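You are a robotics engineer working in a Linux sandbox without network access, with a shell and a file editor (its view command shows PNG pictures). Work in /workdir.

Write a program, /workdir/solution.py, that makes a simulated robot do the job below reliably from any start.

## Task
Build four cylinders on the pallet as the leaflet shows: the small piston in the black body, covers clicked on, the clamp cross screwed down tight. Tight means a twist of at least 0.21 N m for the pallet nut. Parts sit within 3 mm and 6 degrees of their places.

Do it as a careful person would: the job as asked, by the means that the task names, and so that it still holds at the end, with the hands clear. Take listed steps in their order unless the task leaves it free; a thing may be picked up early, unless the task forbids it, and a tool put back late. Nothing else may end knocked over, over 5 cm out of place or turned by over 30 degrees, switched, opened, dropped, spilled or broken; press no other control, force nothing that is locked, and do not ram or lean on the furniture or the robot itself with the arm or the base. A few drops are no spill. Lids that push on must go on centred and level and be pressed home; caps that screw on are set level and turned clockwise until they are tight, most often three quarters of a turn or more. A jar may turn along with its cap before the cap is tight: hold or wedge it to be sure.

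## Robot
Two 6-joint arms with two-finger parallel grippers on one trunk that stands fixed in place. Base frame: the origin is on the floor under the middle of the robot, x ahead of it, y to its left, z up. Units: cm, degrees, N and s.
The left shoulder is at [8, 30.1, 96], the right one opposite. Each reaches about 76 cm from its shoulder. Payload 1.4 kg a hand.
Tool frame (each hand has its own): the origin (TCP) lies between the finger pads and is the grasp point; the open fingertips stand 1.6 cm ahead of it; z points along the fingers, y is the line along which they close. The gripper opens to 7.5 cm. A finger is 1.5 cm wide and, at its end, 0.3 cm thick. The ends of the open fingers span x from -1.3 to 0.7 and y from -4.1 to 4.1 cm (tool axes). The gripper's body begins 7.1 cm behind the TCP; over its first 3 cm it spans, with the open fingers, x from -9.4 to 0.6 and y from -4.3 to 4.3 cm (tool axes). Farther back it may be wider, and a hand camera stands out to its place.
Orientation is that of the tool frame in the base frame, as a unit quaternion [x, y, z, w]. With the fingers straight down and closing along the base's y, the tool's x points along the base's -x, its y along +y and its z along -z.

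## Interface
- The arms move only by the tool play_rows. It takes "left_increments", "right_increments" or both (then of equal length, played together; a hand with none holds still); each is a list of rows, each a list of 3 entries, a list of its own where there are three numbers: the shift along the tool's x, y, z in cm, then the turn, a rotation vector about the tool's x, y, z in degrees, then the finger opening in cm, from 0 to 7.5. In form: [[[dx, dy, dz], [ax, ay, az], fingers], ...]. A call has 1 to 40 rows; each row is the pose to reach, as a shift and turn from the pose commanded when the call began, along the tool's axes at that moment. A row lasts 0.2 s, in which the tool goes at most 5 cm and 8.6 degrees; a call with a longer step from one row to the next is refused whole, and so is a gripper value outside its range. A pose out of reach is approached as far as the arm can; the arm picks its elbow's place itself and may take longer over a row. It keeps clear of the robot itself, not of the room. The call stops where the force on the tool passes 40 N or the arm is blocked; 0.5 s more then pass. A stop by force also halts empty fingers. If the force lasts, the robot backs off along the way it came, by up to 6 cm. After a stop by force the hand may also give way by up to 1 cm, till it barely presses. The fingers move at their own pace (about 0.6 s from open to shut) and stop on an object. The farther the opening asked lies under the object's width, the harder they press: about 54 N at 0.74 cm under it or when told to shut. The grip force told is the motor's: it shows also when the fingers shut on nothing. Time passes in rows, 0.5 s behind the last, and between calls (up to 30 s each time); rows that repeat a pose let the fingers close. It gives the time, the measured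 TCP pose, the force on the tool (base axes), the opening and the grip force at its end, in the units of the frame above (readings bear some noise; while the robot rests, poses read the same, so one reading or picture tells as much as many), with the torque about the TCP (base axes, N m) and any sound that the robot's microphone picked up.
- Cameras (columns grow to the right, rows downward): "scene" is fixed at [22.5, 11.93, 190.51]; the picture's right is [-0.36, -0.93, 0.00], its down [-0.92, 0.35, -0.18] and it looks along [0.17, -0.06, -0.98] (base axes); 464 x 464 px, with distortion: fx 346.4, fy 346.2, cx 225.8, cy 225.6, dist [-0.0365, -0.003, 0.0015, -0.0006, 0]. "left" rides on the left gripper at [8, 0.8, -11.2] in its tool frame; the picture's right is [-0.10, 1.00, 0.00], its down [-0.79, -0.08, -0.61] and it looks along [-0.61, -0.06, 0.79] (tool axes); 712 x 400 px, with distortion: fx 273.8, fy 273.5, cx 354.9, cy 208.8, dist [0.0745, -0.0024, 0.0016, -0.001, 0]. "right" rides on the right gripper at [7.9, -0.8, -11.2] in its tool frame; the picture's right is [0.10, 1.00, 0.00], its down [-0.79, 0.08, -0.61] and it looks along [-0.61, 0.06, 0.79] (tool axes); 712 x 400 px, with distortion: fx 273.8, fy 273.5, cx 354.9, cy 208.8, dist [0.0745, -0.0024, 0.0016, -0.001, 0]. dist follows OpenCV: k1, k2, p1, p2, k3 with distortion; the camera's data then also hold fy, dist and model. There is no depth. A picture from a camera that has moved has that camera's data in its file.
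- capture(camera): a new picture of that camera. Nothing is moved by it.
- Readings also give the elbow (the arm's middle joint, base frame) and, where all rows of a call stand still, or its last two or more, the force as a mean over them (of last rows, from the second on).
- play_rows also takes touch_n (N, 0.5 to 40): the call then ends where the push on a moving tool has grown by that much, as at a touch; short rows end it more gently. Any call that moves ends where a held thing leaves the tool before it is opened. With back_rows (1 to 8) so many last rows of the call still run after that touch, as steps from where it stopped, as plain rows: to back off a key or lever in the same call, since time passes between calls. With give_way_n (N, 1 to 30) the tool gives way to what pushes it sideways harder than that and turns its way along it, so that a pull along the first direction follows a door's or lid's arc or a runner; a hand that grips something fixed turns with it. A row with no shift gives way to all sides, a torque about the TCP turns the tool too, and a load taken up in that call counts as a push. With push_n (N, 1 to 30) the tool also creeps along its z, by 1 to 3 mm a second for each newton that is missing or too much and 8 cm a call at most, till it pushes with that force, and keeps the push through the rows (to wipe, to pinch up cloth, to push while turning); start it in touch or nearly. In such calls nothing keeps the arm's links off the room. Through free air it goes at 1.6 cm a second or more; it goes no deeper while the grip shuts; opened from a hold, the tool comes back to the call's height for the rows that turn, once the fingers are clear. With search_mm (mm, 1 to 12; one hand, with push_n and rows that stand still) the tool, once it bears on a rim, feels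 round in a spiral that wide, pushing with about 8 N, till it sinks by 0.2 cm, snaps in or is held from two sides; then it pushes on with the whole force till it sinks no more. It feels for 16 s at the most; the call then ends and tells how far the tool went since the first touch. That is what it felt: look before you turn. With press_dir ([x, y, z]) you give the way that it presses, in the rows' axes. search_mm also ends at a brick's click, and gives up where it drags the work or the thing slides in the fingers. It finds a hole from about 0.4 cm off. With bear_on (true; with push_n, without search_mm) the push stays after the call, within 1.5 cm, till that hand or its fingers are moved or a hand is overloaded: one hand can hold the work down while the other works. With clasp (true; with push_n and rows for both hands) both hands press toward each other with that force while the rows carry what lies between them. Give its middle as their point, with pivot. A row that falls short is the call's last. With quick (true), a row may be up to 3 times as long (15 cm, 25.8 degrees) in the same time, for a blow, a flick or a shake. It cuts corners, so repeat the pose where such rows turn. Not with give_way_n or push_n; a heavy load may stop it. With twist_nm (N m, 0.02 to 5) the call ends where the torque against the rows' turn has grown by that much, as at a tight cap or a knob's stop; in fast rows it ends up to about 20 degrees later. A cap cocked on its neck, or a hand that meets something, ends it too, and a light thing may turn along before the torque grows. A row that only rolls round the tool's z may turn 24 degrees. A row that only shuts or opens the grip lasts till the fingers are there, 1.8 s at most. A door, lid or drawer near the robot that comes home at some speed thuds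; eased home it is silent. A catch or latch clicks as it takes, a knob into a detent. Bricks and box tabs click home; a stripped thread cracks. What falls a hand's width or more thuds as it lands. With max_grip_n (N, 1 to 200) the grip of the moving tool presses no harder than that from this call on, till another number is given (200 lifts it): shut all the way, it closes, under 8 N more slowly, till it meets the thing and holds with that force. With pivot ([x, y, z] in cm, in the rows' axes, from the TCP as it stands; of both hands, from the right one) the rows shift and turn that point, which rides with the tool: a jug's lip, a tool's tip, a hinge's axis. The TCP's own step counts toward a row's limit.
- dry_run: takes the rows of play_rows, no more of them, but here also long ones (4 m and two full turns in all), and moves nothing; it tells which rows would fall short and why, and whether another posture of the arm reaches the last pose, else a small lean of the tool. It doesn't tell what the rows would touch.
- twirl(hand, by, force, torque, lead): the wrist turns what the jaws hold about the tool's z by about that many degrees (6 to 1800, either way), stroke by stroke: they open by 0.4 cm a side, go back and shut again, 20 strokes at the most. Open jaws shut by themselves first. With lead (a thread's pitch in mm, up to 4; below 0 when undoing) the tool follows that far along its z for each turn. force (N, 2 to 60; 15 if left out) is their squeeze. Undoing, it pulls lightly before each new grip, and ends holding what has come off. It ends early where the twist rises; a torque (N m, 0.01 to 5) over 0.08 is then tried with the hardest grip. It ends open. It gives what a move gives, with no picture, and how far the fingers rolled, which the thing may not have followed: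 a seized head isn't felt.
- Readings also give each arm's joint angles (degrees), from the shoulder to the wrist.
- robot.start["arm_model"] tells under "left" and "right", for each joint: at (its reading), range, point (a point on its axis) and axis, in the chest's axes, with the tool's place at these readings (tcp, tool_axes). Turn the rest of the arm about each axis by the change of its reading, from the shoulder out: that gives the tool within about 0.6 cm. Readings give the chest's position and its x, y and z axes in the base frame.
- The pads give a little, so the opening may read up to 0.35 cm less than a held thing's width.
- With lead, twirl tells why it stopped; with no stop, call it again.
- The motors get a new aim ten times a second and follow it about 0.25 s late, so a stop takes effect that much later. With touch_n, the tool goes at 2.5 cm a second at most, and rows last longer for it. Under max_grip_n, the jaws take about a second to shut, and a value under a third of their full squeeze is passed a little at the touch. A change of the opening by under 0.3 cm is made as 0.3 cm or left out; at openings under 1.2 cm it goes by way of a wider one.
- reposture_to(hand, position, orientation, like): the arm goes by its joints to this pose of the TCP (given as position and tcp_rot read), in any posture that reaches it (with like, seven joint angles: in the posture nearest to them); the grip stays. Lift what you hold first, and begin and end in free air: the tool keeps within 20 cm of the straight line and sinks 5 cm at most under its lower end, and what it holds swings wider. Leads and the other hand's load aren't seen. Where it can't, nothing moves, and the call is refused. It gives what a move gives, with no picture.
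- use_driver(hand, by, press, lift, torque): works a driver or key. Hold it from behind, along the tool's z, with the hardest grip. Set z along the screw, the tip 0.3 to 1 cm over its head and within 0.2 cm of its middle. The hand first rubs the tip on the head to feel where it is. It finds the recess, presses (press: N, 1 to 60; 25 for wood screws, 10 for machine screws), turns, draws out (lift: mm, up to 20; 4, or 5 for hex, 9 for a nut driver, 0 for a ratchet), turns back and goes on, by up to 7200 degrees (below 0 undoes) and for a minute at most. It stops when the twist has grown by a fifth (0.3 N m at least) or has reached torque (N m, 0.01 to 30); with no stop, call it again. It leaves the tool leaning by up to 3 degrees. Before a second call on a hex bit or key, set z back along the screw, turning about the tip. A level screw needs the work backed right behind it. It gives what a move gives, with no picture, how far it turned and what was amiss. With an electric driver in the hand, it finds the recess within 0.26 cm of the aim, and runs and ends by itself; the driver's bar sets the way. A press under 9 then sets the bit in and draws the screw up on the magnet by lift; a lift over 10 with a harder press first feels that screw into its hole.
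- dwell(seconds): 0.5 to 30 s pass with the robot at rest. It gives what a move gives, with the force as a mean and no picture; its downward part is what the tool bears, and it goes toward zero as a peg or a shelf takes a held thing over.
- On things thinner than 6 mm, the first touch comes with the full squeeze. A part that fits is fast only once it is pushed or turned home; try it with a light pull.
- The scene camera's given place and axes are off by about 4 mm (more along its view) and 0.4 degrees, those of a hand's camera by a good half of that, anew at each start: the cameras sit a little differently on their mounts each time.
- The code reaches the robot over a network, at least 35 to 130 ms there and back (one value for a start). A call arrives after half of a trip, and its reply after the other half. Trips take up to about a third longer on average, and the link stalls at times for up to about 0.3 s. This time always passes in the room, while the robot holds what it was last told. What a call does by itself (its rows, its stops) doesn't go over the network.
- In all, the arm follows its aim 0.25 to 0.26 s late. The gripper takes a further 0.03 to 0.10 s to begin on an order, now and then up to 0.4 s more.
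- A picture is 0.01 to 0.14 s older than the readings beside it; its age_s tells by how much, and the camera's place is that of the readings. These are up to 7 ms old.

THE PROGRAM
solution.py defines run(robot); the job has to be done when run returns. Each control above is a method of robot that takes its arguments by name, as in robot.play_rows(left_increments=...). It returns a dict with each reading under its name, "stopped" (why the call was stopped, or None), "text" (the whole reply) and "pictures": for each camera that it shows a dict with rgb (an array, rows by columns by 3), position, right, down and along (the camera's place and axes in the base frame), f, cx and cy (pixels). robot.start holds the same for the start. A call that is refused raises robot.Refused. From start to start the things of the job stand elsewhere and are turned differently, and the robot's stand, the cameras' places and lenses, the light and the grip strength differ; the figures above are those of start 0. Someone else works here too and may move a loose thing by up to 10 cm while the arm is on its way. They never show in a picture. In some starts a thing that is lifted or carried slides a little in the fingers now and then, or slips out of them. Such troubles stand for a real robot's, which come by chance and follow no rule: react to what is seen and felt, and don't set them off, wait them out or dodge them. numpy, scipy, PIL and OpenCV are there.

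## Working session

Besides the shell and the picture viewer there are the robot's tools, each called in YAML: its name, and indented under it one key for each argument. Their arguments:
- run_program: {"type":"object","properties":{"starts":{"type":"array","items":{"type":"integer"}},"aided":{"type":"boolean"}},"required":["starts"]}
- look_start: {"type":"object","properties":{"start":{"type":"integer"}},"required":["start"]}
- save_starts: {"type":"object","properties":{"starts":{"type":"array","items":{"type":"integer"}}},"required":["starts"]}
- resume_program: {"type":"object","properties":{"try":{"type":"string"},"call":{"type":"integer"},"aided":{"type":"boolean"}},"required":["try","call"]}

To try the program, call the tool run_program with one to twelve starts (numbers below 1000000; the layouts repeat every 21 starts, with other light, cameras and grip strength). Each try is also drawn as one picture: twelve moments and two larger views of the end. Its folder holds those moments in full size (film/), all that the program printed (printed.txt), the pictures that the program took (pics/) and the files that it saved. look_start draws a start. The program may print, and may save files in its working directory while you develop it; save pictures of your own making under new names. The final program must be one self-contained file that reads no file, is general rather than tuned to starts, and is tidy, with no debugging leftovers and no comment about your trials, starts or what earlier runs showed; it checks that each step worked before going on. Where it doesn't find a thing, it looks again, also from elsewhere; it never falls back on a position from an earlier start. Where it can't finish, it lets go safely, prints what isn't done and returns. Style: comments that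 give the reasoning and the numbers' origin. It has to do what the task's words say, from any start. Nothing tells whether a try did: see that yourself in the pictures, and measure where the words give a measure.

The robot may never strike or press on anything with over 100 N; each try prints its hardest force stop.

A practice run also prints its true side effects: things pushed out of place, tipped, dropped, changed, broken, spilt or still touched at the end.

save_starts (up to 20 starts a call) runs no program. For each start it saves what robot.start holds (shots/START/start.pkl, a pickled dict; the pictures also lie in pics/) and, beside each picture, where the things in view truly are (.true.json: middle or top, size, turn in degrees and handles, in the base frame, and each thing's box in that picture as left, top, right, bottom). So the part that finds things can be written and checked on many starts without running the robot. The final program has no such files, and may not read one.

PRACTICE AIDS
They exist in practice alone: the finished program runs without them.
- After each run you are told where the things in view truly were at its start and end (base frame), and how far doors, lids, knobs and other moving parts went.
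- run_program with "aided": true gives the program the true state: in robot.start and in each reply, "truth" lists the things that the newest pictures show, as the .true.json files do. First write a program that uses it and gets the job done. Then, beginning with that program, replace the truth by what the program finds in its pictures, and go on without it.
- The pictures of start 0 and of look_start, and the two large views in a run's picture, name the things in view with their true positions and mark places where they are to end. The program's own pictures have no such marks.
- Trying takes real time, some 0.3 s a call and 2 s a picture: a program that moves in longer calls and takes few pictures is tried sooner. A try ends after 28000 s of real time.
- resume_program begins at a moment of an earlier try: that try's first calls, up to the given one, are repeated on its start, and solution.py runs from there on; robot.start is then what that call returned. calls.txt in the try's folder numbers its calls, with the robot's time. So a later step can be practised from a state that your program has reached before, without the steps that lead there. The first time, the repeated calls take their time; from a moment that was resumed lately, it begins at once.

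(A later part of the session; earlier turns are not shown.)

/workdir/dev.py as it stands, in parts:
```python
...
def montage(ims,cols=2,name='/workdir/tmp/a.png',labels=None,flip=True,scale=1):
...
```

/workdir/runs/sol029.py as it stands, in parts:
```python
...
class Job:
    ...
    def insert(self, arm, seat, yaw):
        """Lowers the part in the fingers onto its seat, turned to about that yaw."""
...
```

```bash
cd /workdir; ls runs/028_start2101/pics | grep png | awk -F_ '$1>=265 && $1<=420' | tr '\n' ' '; sed -n 1,60p dev.py
```

```text
268_left.png 271_left.png 275_left.png 279_left.png 286_left.png 290_right.png 291_right.png 295_right.png 296_right.png 299_right.png 300_right.png 302_right.png 303_right.png 306_right.png 307_right.png 315_right.png 316_right.png 318_right.png 319_right.png 324_right.png 325_right.png 329_right.png 330_right.png 332_right.png 333_right.png 336_right.png 337_right.png 344_right.png 347_right.png 352_right.png 355_right.png 357_right.png 360_right.png 368_right.png 370_right.png 372_right.png 374_right.png 378_left.png 381_right.png 387_right.png 392_right.png 394_right.png 397_right.png 401_right.png 404_right.png 408_right.png 412_right.png 418_right.png import json,glob,pickle,cv2
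import numpy as np
from scipy.spatial.transform import Rotation as Rot
def load(i): return pickle.load(open(f'/workdir/shots/{i}/start.pkl','rb'))
def truth(i): return json.load(open(f'/workdir/shots/{i}/pics/000_scene.true.json'))['things']
def KD(p): return np.array([[p['f'],0,p['cx']],[0,p['fy'],p['cy']],[0,0,1.]]),np.array(p['dist'],float)
def camR(p): return np.array([p['right'],p['down'],p['along']],float).T
def proj(p,X):
    K,D=KD(p); Xc=(np.atleast_2d(X)-np.array(p['position']))@camR(p)
    return cv2.projectPoints(Xc.astype(float),np.zeros(3),np.zeros(3),K,D)[0][:,0]
def ray(p,uv):
    K,D=KD(p); n=cv2.undistortPoints(np.array(uv,float).reshape(-1,1,2),K,D)[:,0]
    return np.c_[n,np.ones(len(n))]@camR(p).T
def onz(p,uv,z):
    d=ray(p,uv); o=np.array(p['position']); return o+d*((z-o[2])/d[:,2])[:,None]
def topview(p,z=74,x0=15,x1=100,y0=-60,y1=75,s=6):
    xs=np.arange(x1,x0,-1/s); ys=np.arange(y1,y0,-1/s)
    X,Y=np.meshgrid(xs,ys,indexing='ij')
    uv=proj(p,np.c_[X.ravel(),Y.ravel(),np.full(X.size,z)]).reshape(*X.shape,2).astype(np.float32)
    return cv2.remap(p['rgb'],uv[...,0],uv[...,1],cv2.INTER_CUBIC)
def pics(run):
    L=pickle.load(open(glob.glob(f'/workdir/runs/{run:03d}_*')[0]+'/log.pkl','rb'))
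    return {e[1]:e[3] for e in L if e[0]=='pic'},L
def montage(ims,cols=2,name='/workdir/tmp/a.png',labels=None,flip=True,scale=1):
    ims=[np.ascontiguousarray(i[::-1,::-1] if flip else i) for i in ims]
    if scale!=1: ims=[cv2.resize(i,None,fx=scale,fy=scale,interpolation=cv2.INTER_CUBIC) for i in ims]
    H=max(i.shape[0] for i in ims); W=max(i.shape[1] for i in ims)
    ims=[np.pad(i,((0,H-i.shape[0]),(0,W-i.shape[1]),(0,0))) for i in ims]
    if labels:
        for i,l in zip(ims,labels): cv2.putText(i,str(l),(4,16),0,0.55,(255,255,0),1,cv2.LINE_AA)
    while len(ims)%cols: ims.append(np.zeros_like(ims[0]))
    cv2.imwrite(name,np.vstack([np.hstack(ims[i:i+cols]) for i in range(0,len(ims),cols)])[:,:,::-1])
def circ(c,r,n=48):
    a=np.linspace(0,2*np.pi,n,endpoint=False); return np.array(c)+np.c_[r*np.cos(a),r*np.sin(a),0*a]
def overlay(p,T):
    im=p['rgb'].copy()
    for t in T:
        c=t['centre']; 
        if ((np.array(c)-p['position'])@p['along'])<3: continue
        if t['name'] in('cylinder pallet','clamp cross'):
            a=np.radians(t['yaw']);R=np.array([[np.cos(a),-np.sin(a)],[np.sin(a),np.cos(a)]])
            X=np.c_[np.array([[1,1],[1,-1],[-1,-1],[-1,1]])*np.array(t['size'][:2])/2@R.T+c[:2],np.full(4,74.)]
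            cv2.polylines(im,[(proj(p,X)*16).astype(np.int32)],True,(0,255,0),1,cv2.LINE_AA,4)
        else:
            for z in t['foot_top_z']:
                uv=proj(p,circ([c[0],c[1],z],t['size'][0]/2))
                if abs(uv).max()<2000: cv2.polylines(im,[(uv*16).astype(np.int32)],True,(0,255,0),1,cv2.LINE_AA,4)
    return im
def src(ns=None,upto=99):
    ns={} if ns is None else ns
    ns.setdefault('note',lambda *a: None)
    for f in sorted(glob.glob('/workdir/src/s*.py')):
        if int(f.split('/')[-1][1:3])<=upto: exec(compile(open(f).read(),f,'exec'),ns)
    return ns
def drawfit(fit,im=None,s=1,pic=None):
    e=fit.edges; pic=pic or e.picture
    im=(255*(pic.raw/255.)**0.75).astype(np.uint8) if im is None else im
    if s!=1 and im.shape[0]==pic.raw.shape[0]: im=cv2.resize(im,None,fx=s,fy=s,interpolation=cv2.INTER_CUBIC)
    if e is None: return im
    st=np.array(fit.poses)[e.owner]; X=np.einsum('kij,kj->ki',st[:,:3,:3],e.own)+st[:,:3,3]
```

```bash
cd /workdir; cat > tmp/pm.py <<'E'
import sys,glob,cv2
sys.path.insert(0,'/workdir')
import dev
run=sys.argv[1]; cols=int(sys.argv[2]); scale=float(sys.argv[3]); box=[int(x) for x in sys.argv[4].split(',')]
ims=[];lab=[]
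for n in sys.argv[5:]:
    f=glob.glob(f'/workdir/runs/{run}/pics/{int(n):03d}_*.png')[0]
    im=cv2.imread(f)[:,:,::-1][::-1,::-1]
    im=(255*(im/255.)**0.75).astype('uint8')
    ims.append(im[box[1]:box[3],box[0]:box[2]]); lab.append(n)
dev.montage(ims,cols,labels=lab,scale=scale,flip=False)
E
python tmp/pm.py 028_start2101 4 1.1 210,60,510,340 290 295 299 302 306 315 318 324 329 332 336 344 347 352 355 357
```

```text
(no output)
```

View /workdir/tmp/a.png

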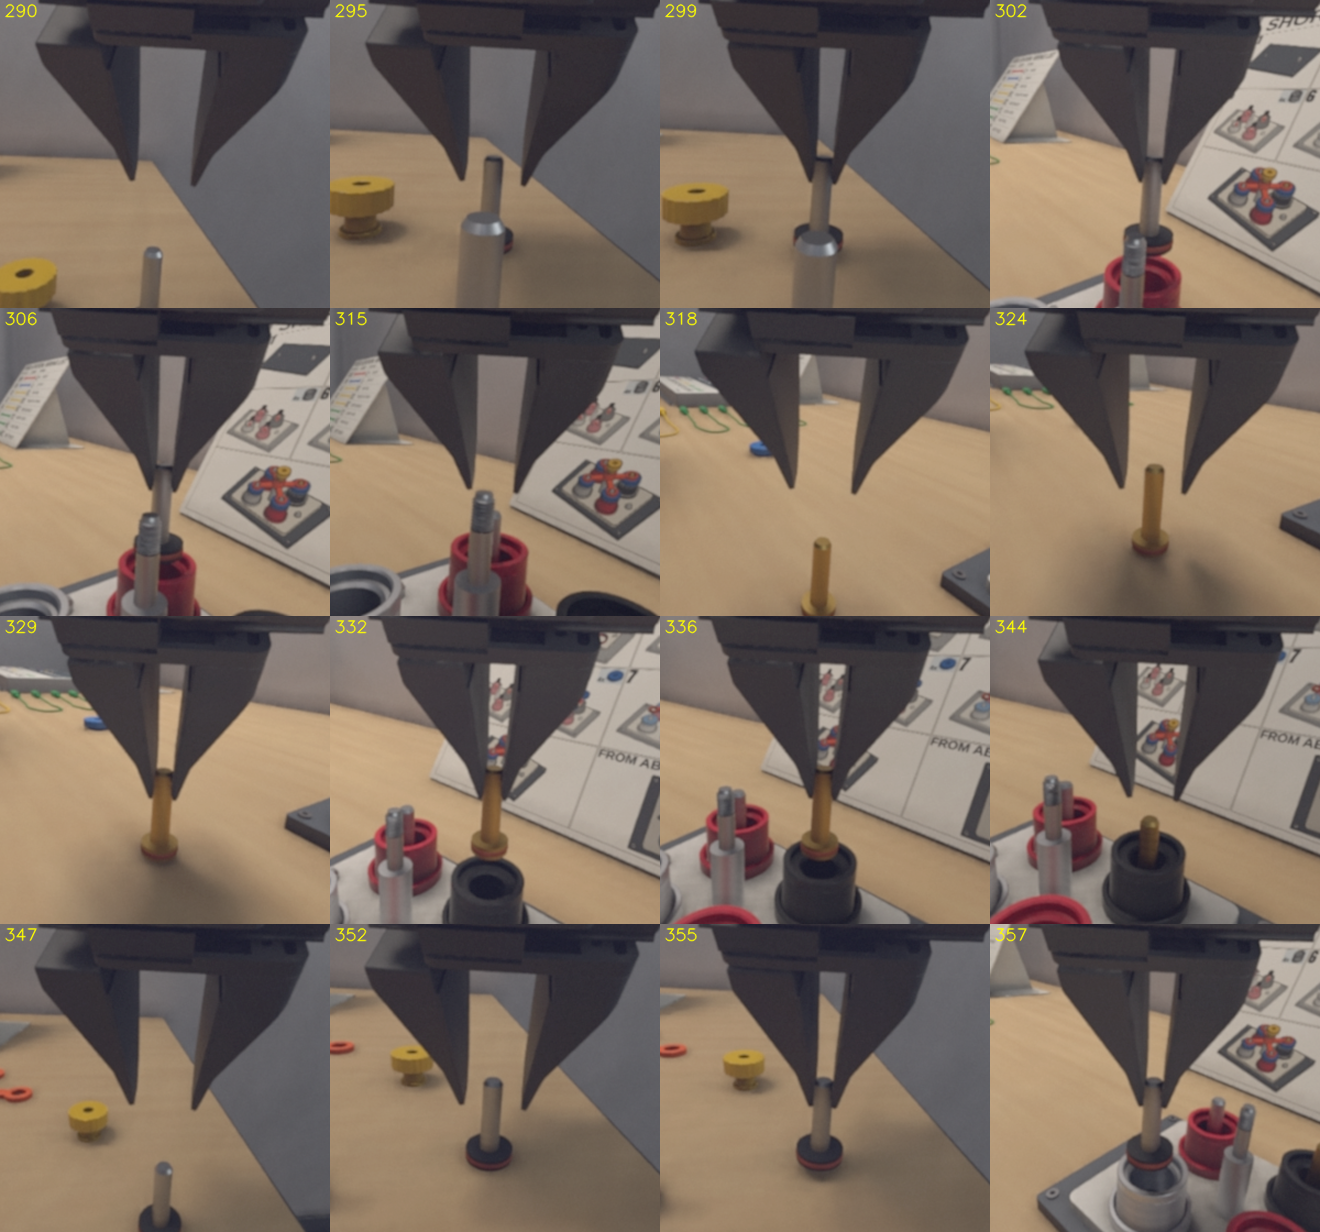

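```bash
cd /workdir; python tmp/pm.py 028_start2101 4 1.1 210,100,510,380 357 360 368 370 372 374 381 387 392 394 397 401 404 408 412 418; ls runs/028_start2101/pics | grep png | awk -F_ '$1>=418 && $1<=560' | tr '\n' ' '
```

```text
418_right.png 422_right.png 425_right.png 430_right.png 433_right.png 437_right.png 440_right.png 446_right.png 451_right.png 454_right.png 458_right.png 461_right.png 467_right.png 472_right.png 475_right.png 481_right.png 485_right.png 489_right.png 495_right.png 499_right.png 502_right.png 506_right.png 509_right.png 516_right.png 521_right.png 523_right.png 530_right.png 534_right.png 540_right.png 544_right.png 546_right.png 549_right.png 553_right.png 556_right.png 
```

View /workdir/tmp/a.png

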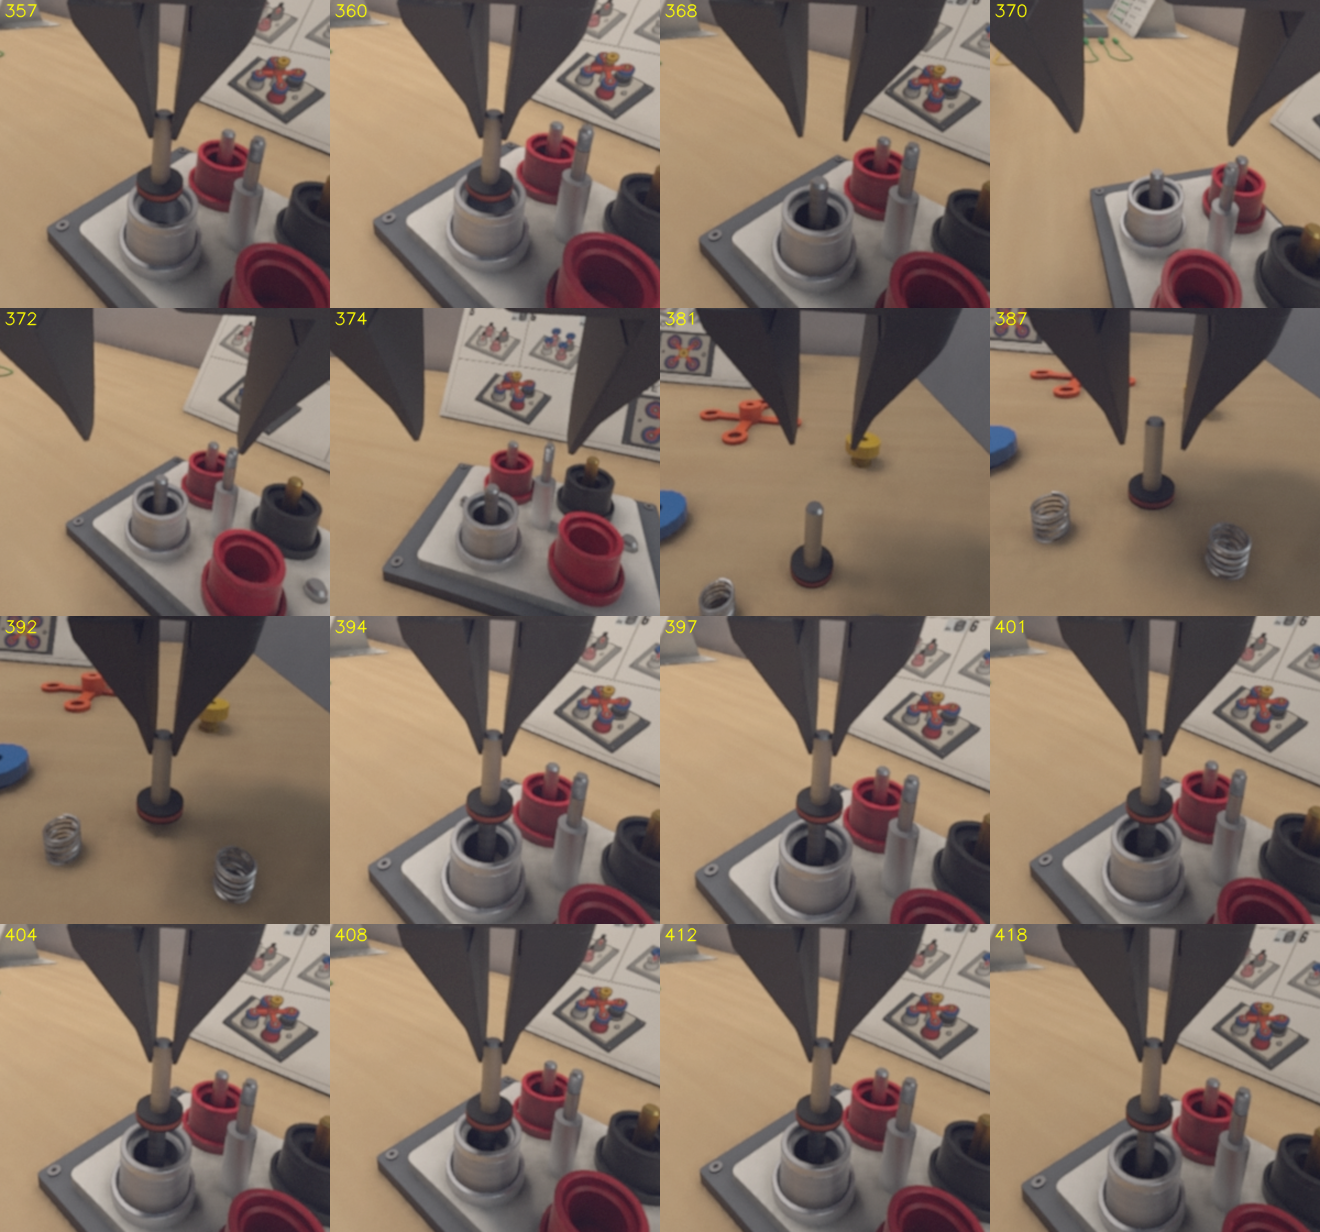

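```bash
cd /workdir; grep -n -e STANCE -e "stands" -e "NOT SEEN" -e counts -e "HOP" runs/029_start2101/printed.txt | cut -c1-150 | head -40; grep -h STANCE runs/02[3-9]*/printed.txt | cut -c1-100 | head -40
```

```text
(no output)
```

```bash
cd /workdir; cat src/s60_world.py
```

```text
# ---------------------------------------------------------------- what is where


class Thing:
    def __init__(self, kind, at, slot):
        self.kind, self.at, self.slot = kind, at, slot
        # How often in a row it hasn't shown where it should, and how bright its walls have looked.
        self.placed, self.misses, self.shades = False, 0, []


class Eye:
    """A hand's camera: its mount as given and as found, and the errors of the arm that carries it."""

    def __init__(self, side, given_mount, slot):
        self.errors, self.slot = Errors(side), slot
        self.given_mount = self.mount = given_mount
        self.gain, self.opening = None, 7.5
        # The thing in the fingers and its width there.
        # Its pose in the tool frame: now, when it last slid, and at first.
        self.load = self.girth = self.hold = self.taken = self.first = None

    def hold_doubt(self, spread):
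        """A covariance for steps of the load in its own frame, from their spread at the pads: level along the pads,
        across them, and up.
        Every part is gripped by a round wall, so it turns about its own axis as easily as between the pads."""
        tool = inv(self.taken)
        across = unit(tool[:3, 1] * [1, 1, 0])
        pads = pose(carry(tool, PAD), np.c_[np.cross(across, UP), across, UP])
        slopes = np.array([step_of(pads @ step_pose(0.01 * e) @ inv(pads)) * 100 for e in np.eye(6)]).T
        return slopes * np.square(spread) @ slopes.T + np.diag([0, 0, 0, 0, 0, spread[4] ** 2])


class View:
    """What one picture told: per thing its pose, the share of its edges that were found, and how many there were."""

    def __init__(self, picture, eye, read):
        self.picture, self.eye, self.read = picture, eye, read
        self.poses, self.shares, self.counts = {}, {}, {}

    def camera(self, values=None):
        return self.eye.errors.true(self.read, values) @ self.eye.mount

    def hand(self):
        eye = self.eye
        load = [(eye.load.kind.shape, inv(eye.mount) @ eye.hold)] if eye.load else []
        return hand_solids(inv(eye.mount), eye.opening) + load

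    def shows(self, thing):
        return self.shares.get(thing, 0) >= least_share(thing.kind) and self.counts[thing] >= 4

    def astray(self, fixed):
        """Whether things are well in view, and yet none of them fits.
        With fixed, only those count that can't have moved."""
        seen = [t for t, count in self.counts.items() if count > 30 and t is not self.eye.load
                and (t.placed and t.kind in (BASE, PALLET, CROSS) or not fixed)]
        return bool(seen) and not any(self.shows(t) for t in seen)


def least_share(kind):
    """The share of its edges that a thing shows where it truly is.  Bare metal shows fewer."""
    return 0.45 if kind in (SPRING, BODIES[SILVER], *PISTONS) else 0.55


def convincing(kind, share, count):
    """Whether a fit is good enough to tell a part that wasn't known to be there."""
    return share >= least_share(kind) + 0.2 and count >= (6 if kind is SPRING else 12)


class World:
    """A Kalman filter over both arms' errors and the poses of all things, fed by the hands' pictures."""

    # What a single picture gets wrong about a thing however many edges it shows: cm and degrees.
    SCATTER = np.array([0.025, 0.025, 0.025, 0.15, 0.15, 0.15])
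    # How well a part's pose at the pads is known when it has been taken, and when it may have slid between them.
    FIRM, LOOSE = (0.06, 0.05, 0.06, 0.4, 0.8, 0.4), (0.15, 0.06, 0.4, 0.6, 4.0, 0.6)

    def __init__(self):
        self.doubt = np.diag(np.tile(Errors.SPREAD, 2) ** 2)
        self.eyes, self.things = [], []
        # For each kind, the places that a part of it has gone from; and the kinds of those that have only just fallen.
        self.gone, self.dropped = {}, []
        # The kind and the place, for each time that a hand has come for a part in vain.
        self.in_vain = []
        # The middles of 1 cm cells over all that the arms reach, and which of them have been seen as bare wood.
        self.cells = np.stack(np.meshgrid(np.arange(15.0, 90), np.arange(-70.0, 80), indexing="ij"), -1)
        self.bare = np.zeros(self.cells.shape[:2], bool)
        self.safe = self.bare.copy()

    def mark_safe(self):
        """Seen from outside, the bench's wooden side passes for more of its top.  So nothing is put down except between
        places where things have stood."""
        sides = ConvexHull(np.concatenate([columns_of(t)[:, :2] for t in self.things])).equations
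        self.safe = (self.cells @ sides[:, :2].T + sides[:, 2] < 0).all(-1)

    def add_eye(self, side, given_mount):
        self.eyes.append(Eye(side, given_mount, len(self.eyes) * len(Errors.SPREAD)))
        return self.eyes[-1]

    def add(self, kind, at):
        """A part that has been found.
        It is a missing one, if it lies where that stood or there would be too many otherwise."""
        lost = sorted((t for t in self.all_of(kind) if t.misses), key=lambda t: norm(t.at[:2, 3] - at[:2, 3]))
        if lost and (norm(lost[0].at[:2, 3] - at[:2, 3]) < 2 * kind.radius or len(self.all_of(kind)) >= kind.count):
            self.things.remove(lost[0])
        self.things.append(Thing(kind, at, len(self.doubt)))
        self.doubt = np.pad(self.doubt, (0, 6))
        return self.things[-1]

    def lay(self, thing, at, spread=(0.4, 0.4, 0.4, 5, 5, 5)):
        """The thing is now at this pose, give or take these shifts and turns along and about the base's axes."""
        own = slice(thing.slot, thing.slot + 6)
        self.doubt[own] = self.doubt[:, own] = 0
        self.doubt[own, own] = np.diag(spread) ** 2
        thing.at, thing.misses = at, 0

    def put(self, thing, at, spread):
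        """The thing now stands upright here, give or take spread (cm)."""
        yaw_spread = min(np.degrees(spread / thing.kind.radius), 6.0) if thing.kind.period else 0.01
        self.lay(thing, upright(*at[:3, 3], yaw_of(at)), (spread, spread, 0, 0, 0, yaw_spread))

    def forget(self, thing):
        self.things.remove(thing)
        self.gone.setdefault(thing.kind, []).append(thing.at[:2, 3])

    def drop(self, thing):
        self.forget(thing)
        self.dropped.append(thing.kind)

    def unsettle(self, eye):
        """The hand may be far from where it is thought to be, in this posture."""
        local = np.arange(len(Errors.SPREAD))[Errors.LOCAL] + eye.slot
        self.doubt[local, local] += np.repeat([0.6, 1.5], 3) ** 2

    def stir(self, thing, spread):
        """The thing has been touched, and may have moved by that much."""
        self.doubt[[thing.slot, thing.slot + 1], [thing.slot, thing.slot + 1]] += spread ** 2

    def scatter(self, thing):
        return self.SCATTER * (4 if thing.kind is SPRING else 1)

    def standing(self):
        return [t for t in self.things if all(t is not eye.load for eye in self.eyes)]

    def all_of(self, kind):
        return [t for t in self.things if t.kind is kind]

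    def placed(self, kind):
        return sum(t.placed for t in self.all_of(kind))

    def shunned(self, kind):
        """The places where a hand has come in vain again and again.  Something else looks like such a part there."""
        places = [place for other, place in self.in_vain if other is kind]
        return [a for a in places if sum(norm(a - b) < 2 for b in places) > 3]

    def open_view(self, eye, data, reading):
        """The camera's place is reckoned from the tool's reading, since the hand is steered by that reading."""
        view = View(Picture(data, eye.gain), eye, reading)
        eye.gain = view.picture.gain
        errors = eye.errors
        q = joints_for(errors.side, view.read)[0]
        kept = errors.fading(q)
        local = np.arange(len(Errors.SPREAD))[Errors.LOCAL] + eye.slot
        errors.values[Errors.LOCAL] *= kept
        errors.posture = q
        self.doubt[local] *= kept
        self.doubt[:, local] *= kept
        self.doubt[local, local] += (1 - kept ** 2) * Errors.SPREAD[Errors.LOCAL] ** 2
        return view

    def in_view(self, view):
        to_camera = inv(view.camera())
        found = []
        for thing in self.standing():
            middle = carry(to_camera @ thing.at, UP * thing.kind.height / 2)
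            corners = carry(to_camera @ thing.at, np.r_[ring(thing.kind.radius, 0, 6), [UP * thing.kind.height]])
            shown = view.picture.inside(view.picture.project(corners), 0) & (corners[:, 2] > 3)
            if norm(middle) < 55 and shown.any():
                found.append(thing)
        return found

    def background(self, view, without=()):
        to_camera = inv(view.camera())
        return ([(t.kind.shape, to_camera @ t.at) for t in self.in_view(view) if t not in without and not t.misses]
                + [(TABLE, to_camera @ pose(UP * TABLE_Z))])

    def fit(self, view, things, scatter):
        """Fits the things to the view.  Returns the fit, and its unknowns' slopes and covariance."""
        eye, camera = view.eye, view.camera()
        to_camera, values = inv(camera), eye.errors.values
        slopes = np.zeros((6 + 6 * len(things), len(self.doubt)))
        for k, e in enumerate(np.eye(len(values))):
            slopes[:6, eye.slot + k] = step_of(inv(view.camera(values + 0.01 * e)) @ camera) * 100
        for i, thing in enumerate(things):
            slopes[6 + 6 * i:12 + 6 * i, thing.slot:thing.slot + 6] = block_diag(thing.at[:3, :3].T, thing.at[:3, :3].T)
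        spread = [[0.02] * 3 + [0.04] * 3] + [scatter.get(t, self.scatter(t)) for t in things]
        doubt = slopes @ self.doubt @ slopes.T + np.diag(np.concatenate(spread) ** 2)
        solids = [(t.kind.shape, to_camera @ t.at) for t in things]
        # The first search along each edge reaches over two standard deviations of where the things show.
        shifts = [np.sqrt(np.trace(doubt[:3, :3]) + np.trace(doubt[6 + 6 * i:9 + 6 * i, 6 + 6 * i:9 + 6 * i]))
                  / norm(at[:3, 3]) for i, (_, at) in enumerate(solids)]
        pixels = 1.2 * view.picture.focal[0] * (max(shifts, default=0) + np.radians(np.sqrt(np.trace(doubt[3:6, 3:6]))))
        reaches = [r for r in (13, 8, 5) if r < 1.6 * pixels] + [4, 2]
        search = int(min(pixels, 40)) if pixels > 8 else 0
        fit = Fit(view.picture, solids, doubt, self.background(view, things), view.hand(), reaches, search)
        return fit, slopes, doubt

    def fit_load(self, view):
        """Finds where the part sits in the fingers.  Its place on the bench told its distance from the camera better
        than its size does, so that is kept unless the picture shows that it has slid."""
        eye = view.eye
        loose, firm = eye.hold_doubt(self.LOOSE), eye.hold_doubt(self.FIRM)
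        down = inv(view.camera())[:3, :3] @ -UP
        fit = None
        # A part slides the way its weight pulls it, by up to a centimetre at a time, and may turn meanwhile; its axis
        # stays midway between the fingers.  Such a fit is believed only where it shows clearly more edges.  A spring
        # shows too few for that, and each of its turns looks like its end.
        slides = np.arange(0, 1.4 if eye.girth == eye.load.kind.width else 2.8, 0.45)
        yaws = sorted(range(-20, 21, 4), key=abs) if eye.load.kind.period else (0,)
        guesses = [(slide, yaw, (5, 3, 2) if slide else (8, 5, 3, 2)) for yaw in yaws for slide in slides]
        for slide, yaw, reaches in [(0, 0, (4, 2))] + guesses:
            if yaw and needed > 0.8:
                break
            first = moved(inv(eye.mount) @ eye.taken @ upright(0, 0, 0, yaw), slide * down)
            other = Fit(view.picture, [(eye.load.kind.close_up, first)], block_diag(1e-6 * np.eye(6), loose),
                        self.background(view), hand_solids(inv(eye.mount), eye.opening), reaches)
            centred = abs(carry(eye.mount @ other.poses[0], np.outer((0, 3), UP))[:, 1]).max() < 0.3
            if fit is None:
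                fit, start, needed = other, eye.taken, max(other.shares[0] + 0.08, 0.65)
            elif centred and other.shares[0] > needed and other.counts[0] > 32:
                fit, start, needed = other, eye.mount @ first, other.shares[0]
            if needed > 0.95 or eye.load.kind is SPRING:
                break
        view.shares[eye.load], view.counts[eye.load] = fit.shares[0], fit.counts[0]
        view.load_fit = fit  # dev
        if not view.shows(eye.load):
            return
        own = inv(fit.doubt[6:, 6:])
        noise = inv(own - 0.999 * inv(loose))
        seen = noise @ own @ fit.state[6:]
        noise += np.diag(self.scatter(eye.load) ** 2)
        surprise = seen @ np.linalg.solve(firm + noise, seen)
        slid = surprise > 16 and fit.shares[0] > 0.65 and fit.counts[0] > 32 or not np.allclose(start, eye.taken)
        doubt = loose if slid else firm
        eye.hold = start @ step_pose(doubt @ np.linalg.solve(doubt + noise, seen))
        note("    hold", "share %.2f/%d" % (fit.shares[0], fit.counts[0]), "surprise %.1f" % surprise, "loose", fit.state[6:], "used", step_of(inv(eye.taken) @ eye.hold))
        if slid:
            eye.taken = eye.hold

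    def learn(self, view, scatter=None):
        """Fits all that the view should show, and takes what fits into the filter."""
        eye = view.eye
        if eye.load:
            self.fit_load(view)
        # A spring inside its body shows too little of itself.
        things = tried = [t for t in self.in_view(view) if not (t.placed and t.kind is SPRING)]
        for _ in range(3):
            if not things:
                break
            fit, slopes, doubt = self.fit(view, things, scatter or {})
            for thing, share, count in zip(things, fit.shares, fit.counts):
                view.shares[thing], view.counts[thing] = share, count
            # A thing that doesn't fit has been moved, or is hidden by something unknown; it mustn't pull the rest.
            wrong = [t for t in things if view.counts[t] >= 4 and not view.shows(t)]
            if not wrong:
                self.update(view, things, fit, slopes, doubt)
                break
            things = [t for t in things if t not in wrong]
        for thing in tried:
            if view.counts[thing] >= 4:
                thing.misses = 0 if view.shows(thing) or thing.placed else thing.misses + 1
            if view.shows(thing) and not thing.placed:
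                self.judge_shades(view, thing)

    def shade(self, view, at, radius, heights):
        """How bright an upright round wall looks against the wood: a list of one number, or of none if it is hidden."""
        camera = view.camera()
        facing = np.degrees(np.arctan2(*carry(inv(at), camera[:3, 3])[1::-1]))
        wall = np.concatenate([ring(radius, z, 7, facing - 55, facing + 55) for z in heights])
        points = carry(inv(camera) @ at, wall)
        pixels = view.picture.project(points)
        depth = cast(self.background(view) + view.hand(), points / points[:, 2:])[0]
        seen = view.picture.inside(pixels) & (depth > points[:, 2] - 0.3)
        if seen.sum() < 6:
            return []
        return [np.median(view.picture.sample(view.picture.rgb, pixels[seen, None]).sum(-1)) / COLOUR[WOOD].sum()]

    def judge_shades(self, view, thing):
        """Black or silver: that tells two bodies apart, and the pallet's ends.  All views have a say."""
        if thing.kind in (BODIES[BLACK], BODIES[SILVER]):
            thing.shades += self.shade(view, thing.at, 1.98, (1.2, 2.4))
            if thing.shades:
                thing.kind = BODIES[BLACK if np.median(thing.shades) < BLACK_WALL else SILVER]
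        elif thing.kind is PALLET:
            thing.shades += [(shade - BLACK_RING) * (1 if stuff == SILVER else -1)
                             for spot, stuff in NESTS if stuff != RED
                             for shade in self.shade(view, thing.at @ pose((*spot, 0)), 2.45, (1.1, 1.3))]
            if sum(thing.shades) < 0:
                thing.at, thing.shades = thing.at @ upright(0, 0, 0, 180), [-shade for shade in thing.shades]

    def judge_pins(self, view, base):
        """Only its pins tell the base plate's ends apart.
        Returns how many more edges speak for its yaw than against."""
        at, doubt = inv(view.camera()) @ view.poses[base], np.diag(np.repeat([0.01, 0.01, 0.03, 0.1], 3) ** 2)
        room = self.background(view, [base]) + [(BARE_PLATE, at)]
        fits = [Fit(view.picture, [(PIN_PAIR, at @ upright(0, 0, 0, yaw))], doubt, room, view.hand(), (2, 2))
                for yaw in (0, 180)]
        return (fits[0].shares[0] - fits[1].shares[0]) * min(fit.counts[0] for fit in fits)

    def update(self, view, things, fit, slopes, doubt):
        eye = view.eye
        gain = self.doubt @ slopes.T @ inv(doubt)
        self.doubt -= gain @ (doubt - fit.doubt) @ gain.T
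        self.doubt = (self.doubt + self.doubt.T) / 2
        change = gain @ fit.state
        # The errors act on the camera's pose not quite linearly; a second step makes up for that.
        own = slice(eye.slot, eye.slot + len(Errors.SPREAD))
        camera = view.camera()
        left_over = slopes[:6] @ change - step_of(inv(view.camera(eye.errors.values + change[own])) @ camera)
        pull, spread = slopes[:6, own], Errors.SPREAD ** 2
        change[own] += spread * (pull.T @ np.linalg.solve(pull * spread @ pull.T, left_over))
        for other in self.eyes:
            other.errors.values += change[other.slot:other.slot + len(Errors.SPREAD)]
        for thing in self.things:
            step = change[thing.slot:thing.slot + 6]
            thing.at = pose(thing.at[:3, 3] + step[:3], turn(step[3:]) @ thing.at[:3, :3])
        camera = view.camera()
        for thing, at in zip(things, fit.poses):
            view.poses[thing] = camera @ at
        view.fit = fit  # dev

    def confirm(self, view, kind, at, without=()):
        """Fits one part by itself near a pose.  Returns the share of its edges found, their number and its pose."""
        camera = view.camera()
        to_camera = inv(camera)
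        room = self.background(view, without)
        # While the arm's errors are little known, the bench top's height and slope in the picture are so too.
        own = slice(view.eye.slot, view.eye.slot + 6)
        loose = np.sqrt(np.diag(self.doubt)[own] / Errors.SPREAD[:6] ** 2)[3:5].max()
        spread = np.r_[[0.01] * 6, 0.5, 0.5, 0.05 + 1.5 * loose, [0.2 + 4 * loose] * 2, 5.0 if kind.period else 0.01]
        doubt = np.diag(spread ** 2)
        tries = []
        for yaw in (0, 180) if kind.period == 360 else (0,):
            fit = Fit(view.picture, [(kind.shape, to_camera @ at @ upright(0, 0, 0, yaw))], doubt, room, view.hand(),
                      reaches=(13, 8, 5, 3, 2) if kind.period else (4, 3, 2))
            tries.append((fit.shares[0], fit.counts[0], camera @ fit.poses[0]))
        return max(tries, key=lambda found: found[0])

    def discover(self, view, kinds):
        """Adds the unknown standing parts of these kinds that the view shows, and forgets those that are gone."""
        camera = view.camera()
        to_camera = inv(camera)
        search = Search(view.picture, camera, self.background(view)[:-1] + view.hand())
        for thing in [t for t in self.standing() if t.misses]:
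            _, _, radius, top = thing.kind.columns[0]
            spots = carry(thing.at, ring(0.6 * radius, 0, 6))[:, :2]
            if all(search.wood_at(spots, height).all() for height in (0, top)):
                self.forget(thing)
        new = []
        for kind in kinds:
            for at, score in search.places(kind):
                shunned = any(norm(at[:2, 3] - place) < 3 for place in self.shunned(kind))
                if shunned or score < (0.85 if kind is SPRING else 0.6):
                    continue
                share, count, at = self.confirm(view, kind, at)
                # What seems to stand inside a known thing is that thing, seen from elsewhere.
                apart = all(norm((t.at - at)[:2, 3]) > max(t.kind.columns[0, 2], kind.columns[0, 2]) + 0.7
                            for t in self.standing() if not t.misses)
                if convincing(kind, share, count) and apart:
                    new.append(self.add(kind, at))
                    self.put(new[-1], pose((*at[:2, 3], TABLE_Z), at[:3, :3]), 2.0 if kind is BASE else 0.4)
                    search.explain([(kind.shape, to_camera @ at)])
                    self.things = [t for t in self.things
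                                   if not (t.misses and norm(t.at[:2, 3] - at[:2, 3]) < kind.width / 2 + 1)]
        note("looked for", [k.name for k in kinds] if len(kinds) < 9 else "all", "new", [(t.kind.name, t.at[:2, 3]) for t in new])
        near = norm(self.cells - camera[:2, 3], axis=-1) < 3.1 * (camera[2, 3] - TABLE_Z)
        self.bare[near] |= search.wood_at(self.cells[near])
        return new

    def loose_search(self, view, kind, without=()):
        return LooseSearch(view.picture, view.camera(), self.background(view, without), view.hand(), kind)

    def on_bench(self, places):
        """Those of the places where wood or the base plate has been seen, or that lie in a small gap between such."""
        base = self.all_of(BASE)[0]
        plate = (abs((self.cells - base.at[:2, 3]) @ base.at[:2, :2]) < [10, 7.2]).all(-1)
        bench = cv2.morphologyEx(np.pad(self.bare | plate, 9).astype(np.uint8), cv2.MORPH_CLOSE, np.ones((13, 13)))
        i, j = np.rint(places[:, :2] - self.cells[0, 0] + 9).astype(int).clip(0, np.array(bench.shape) - 1).T
        return places[bench[i, j] > 0]

    def discover_fallen(self, searches, kind, middle, reach, seats=(), guesses=(), checked=()):
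        """The pose in which a part that may have fallen fits the pictures best, or None.  It is near one of the seats
        or guesses, or within reach of middle and not at a place that has been checked.
        In its seat, metal mirrors the body."""
        grid = self.on_bench(searches[0].grid(kind, middle, reach))
        for place in [*checked, *self.shunned(kind)]:
            grid = grid[norm(grid[:, :2] - place, axis=1) > 3]
        columns = np.concatenate([columns_of(t) for t in self.standing() if t.placed])
        likely = loose_poses(searches, kind, grid, columns)[:60 + 15 * len(searches)]
        fits = [LooseFit(searches, kind, at) for at in likely]
        fits += [LooseFit(searches, kind, at, landing_spread(at)) for at in [*seats, *guesses]]
        fits = [fit for fit in fits if convincing(kind, fit.share, fit.count) and kind.lowest(fit.at) > TABLE_Z - 0.7]
        fits.sort(key=LooseFit.merit, reverse=True)
        best = next((fit for fit in fits if any(norm((fit.at - at)[:3, 3]) < 0.4 for at in seats)
                     or has_colours(searches, kind, fit.at)), None)
        if not best:
            return None
        if kind in BODIES.values():
            # Turned end for end a body has the same outline; only its bore tells which way it lies.
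            twin = LooseFit(searches, kind, best.at @ pose(UP * BODY_TOP, turn([180, 0, 0])), (0.03, 0.5))
            best = max(best, twin, key=lambda fit: fit.inner if fit.count else -np.inf)
        note("    loose", len(fits), best.share, best.count, best.inner)
        if kind is SPRING and len(searches) > 1:
            ways = [np.eye(3)] + [turn(UP * yaw) @ turn([0, 90, 0]) for yaw in range(0, 180, 6)]
            poses = [pose(carry(best.at, UP * 0.75), axes) @ pose(-UP * 0.75) for axes in ways]
            ratios = [np.divide(*sum(search.coils(at) for search in searches)) for at in poses]
            note("    coils", ratios[0], max(ratios))
            return poses[np.argmax(ratios)] if max(ratios) > 1.4 else None
        return best.at
```

```bash
cd /workdir; cat src/s55_find.py
```

```text
# ---------------------------------------------------------------- finding parts in a picture


# The black body's wall shows a quarter of the wood's brightness, and the silver one's three quarters.  The pallet's
# low rings blur with its white, and show 0.45 and 0.9.
BLACK_WALL, BLACK_RING = 0.45, 0.66


def widened(pixels, size):
    return cv2.dilate(pixels.astype(np.uint8), np.ones((size, size))) > 0


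def colour_maps(picture):
    """For each colour name, the pixels that may be of it.  Ratios between the channels hardly change in a shadow."""
    r, g, b = np.moveaxis(cv2.GaussianBlur(picture.rgb, (0, 0), 0.5) + 4, -1, 0)
    warm, yellow, bright = np.log(r / g), np.log(g / b), (r + g + b) / (COLOUR[WOOD].sum() + 12)
    wood = (abs(warm - 0.205) < 0.1) & (abs(yellow - 0.36) < 0.13) & (bright > 0.45) & (bright < 1.45)
    plain = (abs(warm - 0.03) < 0.17) & (abs(yellow) < 0.24)
    colourless = (abs(warm - 0.08) < 0.26) & (abs(yellow - 0.05) < 0.3)
    red = (warm > 0.6) & (yellow < 0.2)
    black = (bright < 0.56) & (yellow < 0.33) & (warm > -0.25)
    brass = (yellow > 0.52) & (warm > 0.18) & (warm < 0.7)
    maps = {"wood": wood, "white": plain & (bright > 0.85), "grey": plain & (bright > 0.3),
            "dark grey": (abs(warm + 0.04) < 0.2) & (abs(yellow + 0.06) < 0.25) & (bright > 0.25) & (bright < 1.15),
            "red": red, "orange": (warm > 0.55) & (yellow > 0.1), "blue": (warm < -0.22) & (yellow < -0.25),
            "yellow": (yellow > 0.7) & (warm < 0.5), "black": black, "brass": brass,
            "colourless": colourless, "coal": colourless & (bright < BLACK_WALL + 0.05),
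            "mirror": (bright > BLACK_WALL) & (abs(warm - 0.12) < 0.2) & (abs(yellow - 0.2) < 0.3)}
    maps.update({"not " + name: ~pixels for name, pixels in maps.items()})
    maps["steel"] = ~wood & ~brass & (abs(warm - 0.12) < 0.32)
    maps["metal"] = maps["steel"] | maps["mirror"]
    # A piston's head has a red seal round it, and lying brass has a pale highlight.
    maps["black or seal"] = black | (yellow < 0.25) & (warm > 0.3)
    maps["brass or seal"] = ((yellow > 0.5) | (yellow > 0.25) & (warm > 0.36)) & (warm < 0.65)
    maps["near red"] = widened(red, 9)
    return maps


class Search:
    """Tries each kind of part at all places of the bench top that one picture shows."""

    def __init__(self, picture, eye, solids):
        self.picture, self.eye, self.to_camera = picture, eye, inv(eye)
        self.maps = colour_maps(picture)
        # How far away the known things and the fingers are, at every third pixel.
        u, v = np.meshgrid(np.arange(1, picture.width + 1, 3), np.arange(1, picture.height + 1, 3))
        self.rays = picture.rays(np.c_[u.ravel(), v.ravel()])
        self.known, self.margin = np.full(u.shape, 1e4, np.float32), 1.5
        self.explain(solids)

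    def explain(self, solids):
        depth = cast(solids, self.rays)[0].reshape(self.known.shape).astype(np.float32)
        self.known = np.minimum(self.known, cv2.erode(depth, np.ones((3, 3))))

    def test(self, places, points, colour):
        """For points of a part at each place (x, y, yaw): how many can be seen, and how many have the colour."""
        c, s = np.cos(places[:, 2:]), np.sin(places[:, 2:])
        x, y, z = points.T
        spots = np.stack([places[:, :1] + c * x - s * y, places[:, 1:2] + s * x + c * y, TABLE_Z + z + 0 * c], -1)
        spots = carry(self.to_camera, spots)
        pixels = self.picture.project(spots)
        seen = self.picture.inside(pixels, 1) & (spots[..., 2] > 3)
        u, v = np.moveaxis(np.rint(pixels * seen[..., None]).astype(int), -1, 0)
        seen &= self.known[v // 3, u // 3] > spots[..., 2] + self.margin
        return seen.sum(1), (seen & self.maps[colour][v, u]).sum(1)

    def grid(self, kind, middle, reach):
        """Places within reach of middle at which the kind is worth trying, each with the yaw toward the camera."""
        gap = np.clip(0.25 * kind.radius, 0.22, 0.5 if kind is CROSS else 0.9)
        x, y = [a.ravel() for a in np.meshgrid(*[np.arange(m - reach, m + reach, gap) for m in middle])]
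        # Beyond 50 cm a spring is under 9 pixels wide, and within 18 degrees of level all things hide each other.
        away = np.hypot(x - self.eye[0, 3], y - self.eye[1, 3])
        near = away < min(50 if kind.radius < 2.1 else 60, 3.1 * (self.eye[2, 3] - TABLE_Z))
        near &= np.hypot(x - middle[0], y - middle[1]) < reach
        return np.c_[x, y, np.arctan2(self.eye[1, 3] - y, self.eye[0, 3] - x)][near]

    def places(self, kind):
        """Likely poses of the kind standing on the bench, the best first, with their scores."""
        places = self.grid(kind, (52, 5), 62)
        colour, points = kind.probes[0]
        if kind.period:
            hub = np.r_[ring(0.9, 1.0, 4)] if kind is CROSS else ring(4.0, 0.9, 8)
            seen, right = self.test(places, hub, colour)
            places = places[(right >= 0.45 * seen) & (right >= 3)]
            yaws = np.radians(np.arange(0, min(kind.period, 180), 7.5))
            places = np.c_[np.repeat(places[:, :2], len(yaws), 0), np.tile(yaws, len(places))]
        else:
            places = places[self.test(places, points[[0, len(points) // 2]], colour)[1] > 0]
        score = np.ones(len(places))
        for colour, points in kind.probes + [("wood", kind.around)]:
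            seen, right = self.test(places, points, colour)
            share = right / np.maximum(seen, 1)
            keep = (share >= (0.75 if colour == "wood" and not kind.period else 0.65)) & (seen >= 0.5 * len(points))
            places, score = places[keep], (score * share * (seen / len(points)) ** 0.2)[keep]
        found = []
        while len(places) and len(found) < kind.count + 2:
            best = places[score.argmax()]
            close = norm(places[:, :2] - best[:2], axis=1) < 1.5 * kind.radius
            # All places that do about as well surround the true one.
            top = close & (score > 0.93 * score.max())
            found.append((upright(*places[top, :2].mean(0), TABLE_Z, np.degrees(best[2])), score.max()))
            places, score = places[~close], score[~close]
        return found

    def wood_at(self, spots, height=0.0):
        """Which of these places (x, y) show bare wood, or wood behind them if they lie higher."""
        return self.test(np.c_[spots, np.zeros(len(spots))], UP[None] * height, "wood")[1] > 0


def coils(picture, at, solids):
    """A spring is as long as it is wide, so only its turns tell which way it lies; they show from within 22 cm.  For
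    this pose in the camera's frame: how much the grey changes across where they should run, and how much along."""
    facing = np.degrees(np.arctan2(*inv(at)[1::-1, 3]))
    own = np.concatenate([ring(0.7, z, 7, facing + side - 40, facing + side + 40)
                          for z in np.linspace(0.25, 1.3, 12) for side in (0, 180)])
    points = carry(at, own)
    pixels = picture.project(points)[:, None]
    along = unit(picture.project(carry(at, own + 0.01 * np.cross(UP, own)))[:, None] - pixels)
    seen = picture.inside(pixels[:, 0]) & (cast(solids, points / points[:, 2:])[0] > points[:, 2])
    changes = [picture.sample(picture.rgb, pixels + way / 2) - picture.sample(picture.rgb, pixels - way / 2)
               for way in (along[..., ::-1] * [1, -1], along)]
    return np.array([seen @ abs(change).sum((1, 2)) for change in changes]) + 1


class LooseSearch(Search):
    """One picture, made ready for the search for a part that may have fallen: it tells where it shows something new."""

    def __init__(self, picture, eye, room, hand, kind):
        super().__init__(picture, eye, [])
        self.room, self.hand = room, hand
        depth, stuff, _, which = cast(room + hand, self.rays)
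        # Such a part may touch the known things.
        self.known, self.margin = depth.reshape(self.known.shape), -0.4
        # New is what differs from the usual colour of the surface that should show there: by 12 % in hue or 30 % in
        # light.  Metal may show any light.
        small = cv2.resize(picture.rgb, self.known.shape[::-1], interpolation=cv2.INTER_AREA)
        colour, surfaces = np.log(small.reshape(-1, 3) + 4), which * len(COLOUR) + stuff
        for surface in np.unique(surfaces):
            own = surfaces == surface
            colour[own] -= np.log(COLOUR[WOOD] + 4) if stuff[own][0] == WOOD else np.median(colour[own], 0)
        new = (abs(np.diff(colour)).max(1) > 0.12) | (abs(colour.mean(1)) > 0.3) & ~np.isin(stuff, METALS)
        new = cv2.resize(np.uint8(new & (stuff != FINGER)).reshape(self.known.shape), (picture.width, picture.height),
                         interpolation=cv2.INTER_NEAREST)
        new = cv2.morphologyEx(new, cv2.MORPH_OPEN, np.ones((5, 5)))
        self.maps.update({"new": new > 0, "near new": widened(new, 15)})
        if kind is SMALL_PISTON:
            # Lying brass is as bright as the wood here and as dark as its shadow there, so it is painted flat.
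            self.picture = copy.copy(picture)
            brass = self.maps["brass or seal"] & (new > 0)
            self.picture.expose(np.where(brass[..., None], 0.7 * COLOUR[BRASS], picture.raw * picture.gain))

    def coils(self, at):
        return coils(self.picture, self.to_camera @ at, self.room + self.hand)

    def fit(self, kind, at, doubt, reaches, search=0):
        """A fit of the part alone.  The known things have told the camera's place to 0.05 cm and 0.08 degrees."""
        doubt = block_diag(np.diag(np.repeat([0.05, 0.08], 3) ** 2), doubt)
        return Fit(self.picture, [(kind.shape, self.to_camera @ at)], doubt, self.room, self.hand, reaches, search)


def has_colours(searches, kind, at):
    """Whether enough shows of a part at this pose, and has its colours.
    A fit may have strayed onto another thing's edges."""
    for colour, points, least in kind.core:
        spots = carry(at, points) - UP * TABLE_Z
        seen, right = np.sum([search.test(np.zeros((1, 3)), spots, colour) for search in searches], (0, 2))
        shown = seen >= 0.25 * len(points)
        if shown and right < (least - 0.1) * seen:
            return False
    return shown


def loose_poses(searches, kind, grid, columns):
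    """Tries a part in all the ways that it can lie at the places of the grid, on the bench or on top of the columns (x,
    y, top, radius).  Returns the poses that best suit the colours of all pictures, the best first."""
    found = []
    # The heights of the bench, the base plate, the pallet, its rings, a body and a cover.
    for floor in (0, 1.0, 1.8, 2.6, 5.0, 5.9):
        under = columns[abs(columns[:, 2] - TABLE_Z - floor) < 0.45]
        near = norm(grid[:, None, :2] - under[:, :2], axis=-1) < under[:, 3] + 0.5 * kind.radius
        borne = grid[near.any(1) | (floor == 0)]
        # A round part leans any way by its yaw alone.
        for lean, way in itertools.product(kind.leans if len(borne) else (), (0, 90, 180, 270)):
            if way and not (lean and kind.period):
                continue
            rest = pose(axes=turn(turn(UP * way)[:, 1] * lean)) @ pose(-UP * kind.core[-1][1][:, 2].mean())
            lift = UP * (floor - kind.lowest(rest))
            rest = moved(rest, lift)
            places = borne[sum(search.test(borne, lift[None], "near new")[1] for search in searches) > 0]
            yaws = np.arange(0, kind.period, 7.5) if kind.period else np.arange(0, 360 if lean % 180 else 1, 15)
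            places = np.c_[np.repeat(places[:, :2], len(yaws), 0), np.tile(np.radians(yaws), len(places))]
            score = np.ones(len(places))
            for colour, points, least in kind.core:
                seen, right = np.sum([search.test(places, carry(rest, points), colour) for search in searches], 0)
                keep = (right >= least * seen) & (seen >= 0.5 * len(points))
                places, score = places[keep], (score * right / np.maximum(seen, 1) * (seen / len(points)) ** 0.2)[keep]
            for _ in range(8):
                if len(places):
                    best = places[score.argmax()]
                    away = norm(places[:, :2] - best[:2], axis=1)
                    close = (away < 0.7 * kind.radius) & (abs(wrap(np.degrees(places[:, 2] - best[2]))) < 25)
                    top = close & (places[:, 2] == best[2]) & (score > 0.97 * score.max())
                    found.append((score.max(), upright(*places[top, :2].mean(0), TABLE_Z, np.degrees(best[2])) @ rest))
                    # Other places get their turn too.
                    places, score = places[~close], (score * np.where(away < 3, 0.9, 1))[~close]
    return [at for _, at in sorted(found, key=lambda one: -one[0])]


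def landing_spread(at):
    """How far a part may lie from a guessed pose (cm, degrees).  An upright one is held so by what it stands on."""
    return (0.15, 1.5) if lean_of(at) < 3 else (0.3, 8.0)


class LooseFit:
    """One pose of a part, fitted to several pictures in turn.  It tells the share of the outline that is found, the
    outline's length, and how many more of the inner edges are found than the quarter that the grain feigns."""

    def __init__(self, searches, kind, at, spread=(0.7, 10.0)):
        doubt = np.diag(np.repeat(spread, 3) ** 2)
        self.kind, self.share, self.count, self.inner = kind, 0, 0, 0
        for reaches, search in itertools.product([(13, 8, 5, 3) if kind.period else (6, 4, 3), (2,)], searches):
            pixels = search.picture.focal[0] * np.sqrt(np.trace(doubt[:3, :3])) / norm((at - search.eye)[:3, 3])
            fit = search.fit(kind, at, doubt, reaches, int(min(pixels, 16)) if pixels > 5 else 0)
            if fit.counts[0] >= 6 and fit.shares[0] < 0.35:
                return
            at, doubt = at @ step_pose(fit.state[6:]), fit.doubt[6:, 6:] + np.diag(np.repeat([0.03, 0.5], 3) ** 2)
        self.at, found = at, 0
        for search in searches:
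            fit = search.fit(kind, at, np.diag(np.repeat([0.02, 0.3], 3) ** 2), (2,))
            if fit.edges:
                outline = fit.edges.weight * fit.edges.change
                found, self.count = found + outline @ fit.found, self.count + outline.sum()
                self.inner += (fit.found - 0.25) @ ~fit.edges.change
        self.share = found / max(self.count, 1)

    def merit(self):
        return (self.share - least_share(self.kind)) * self.count + 0.15 * self.inner
```

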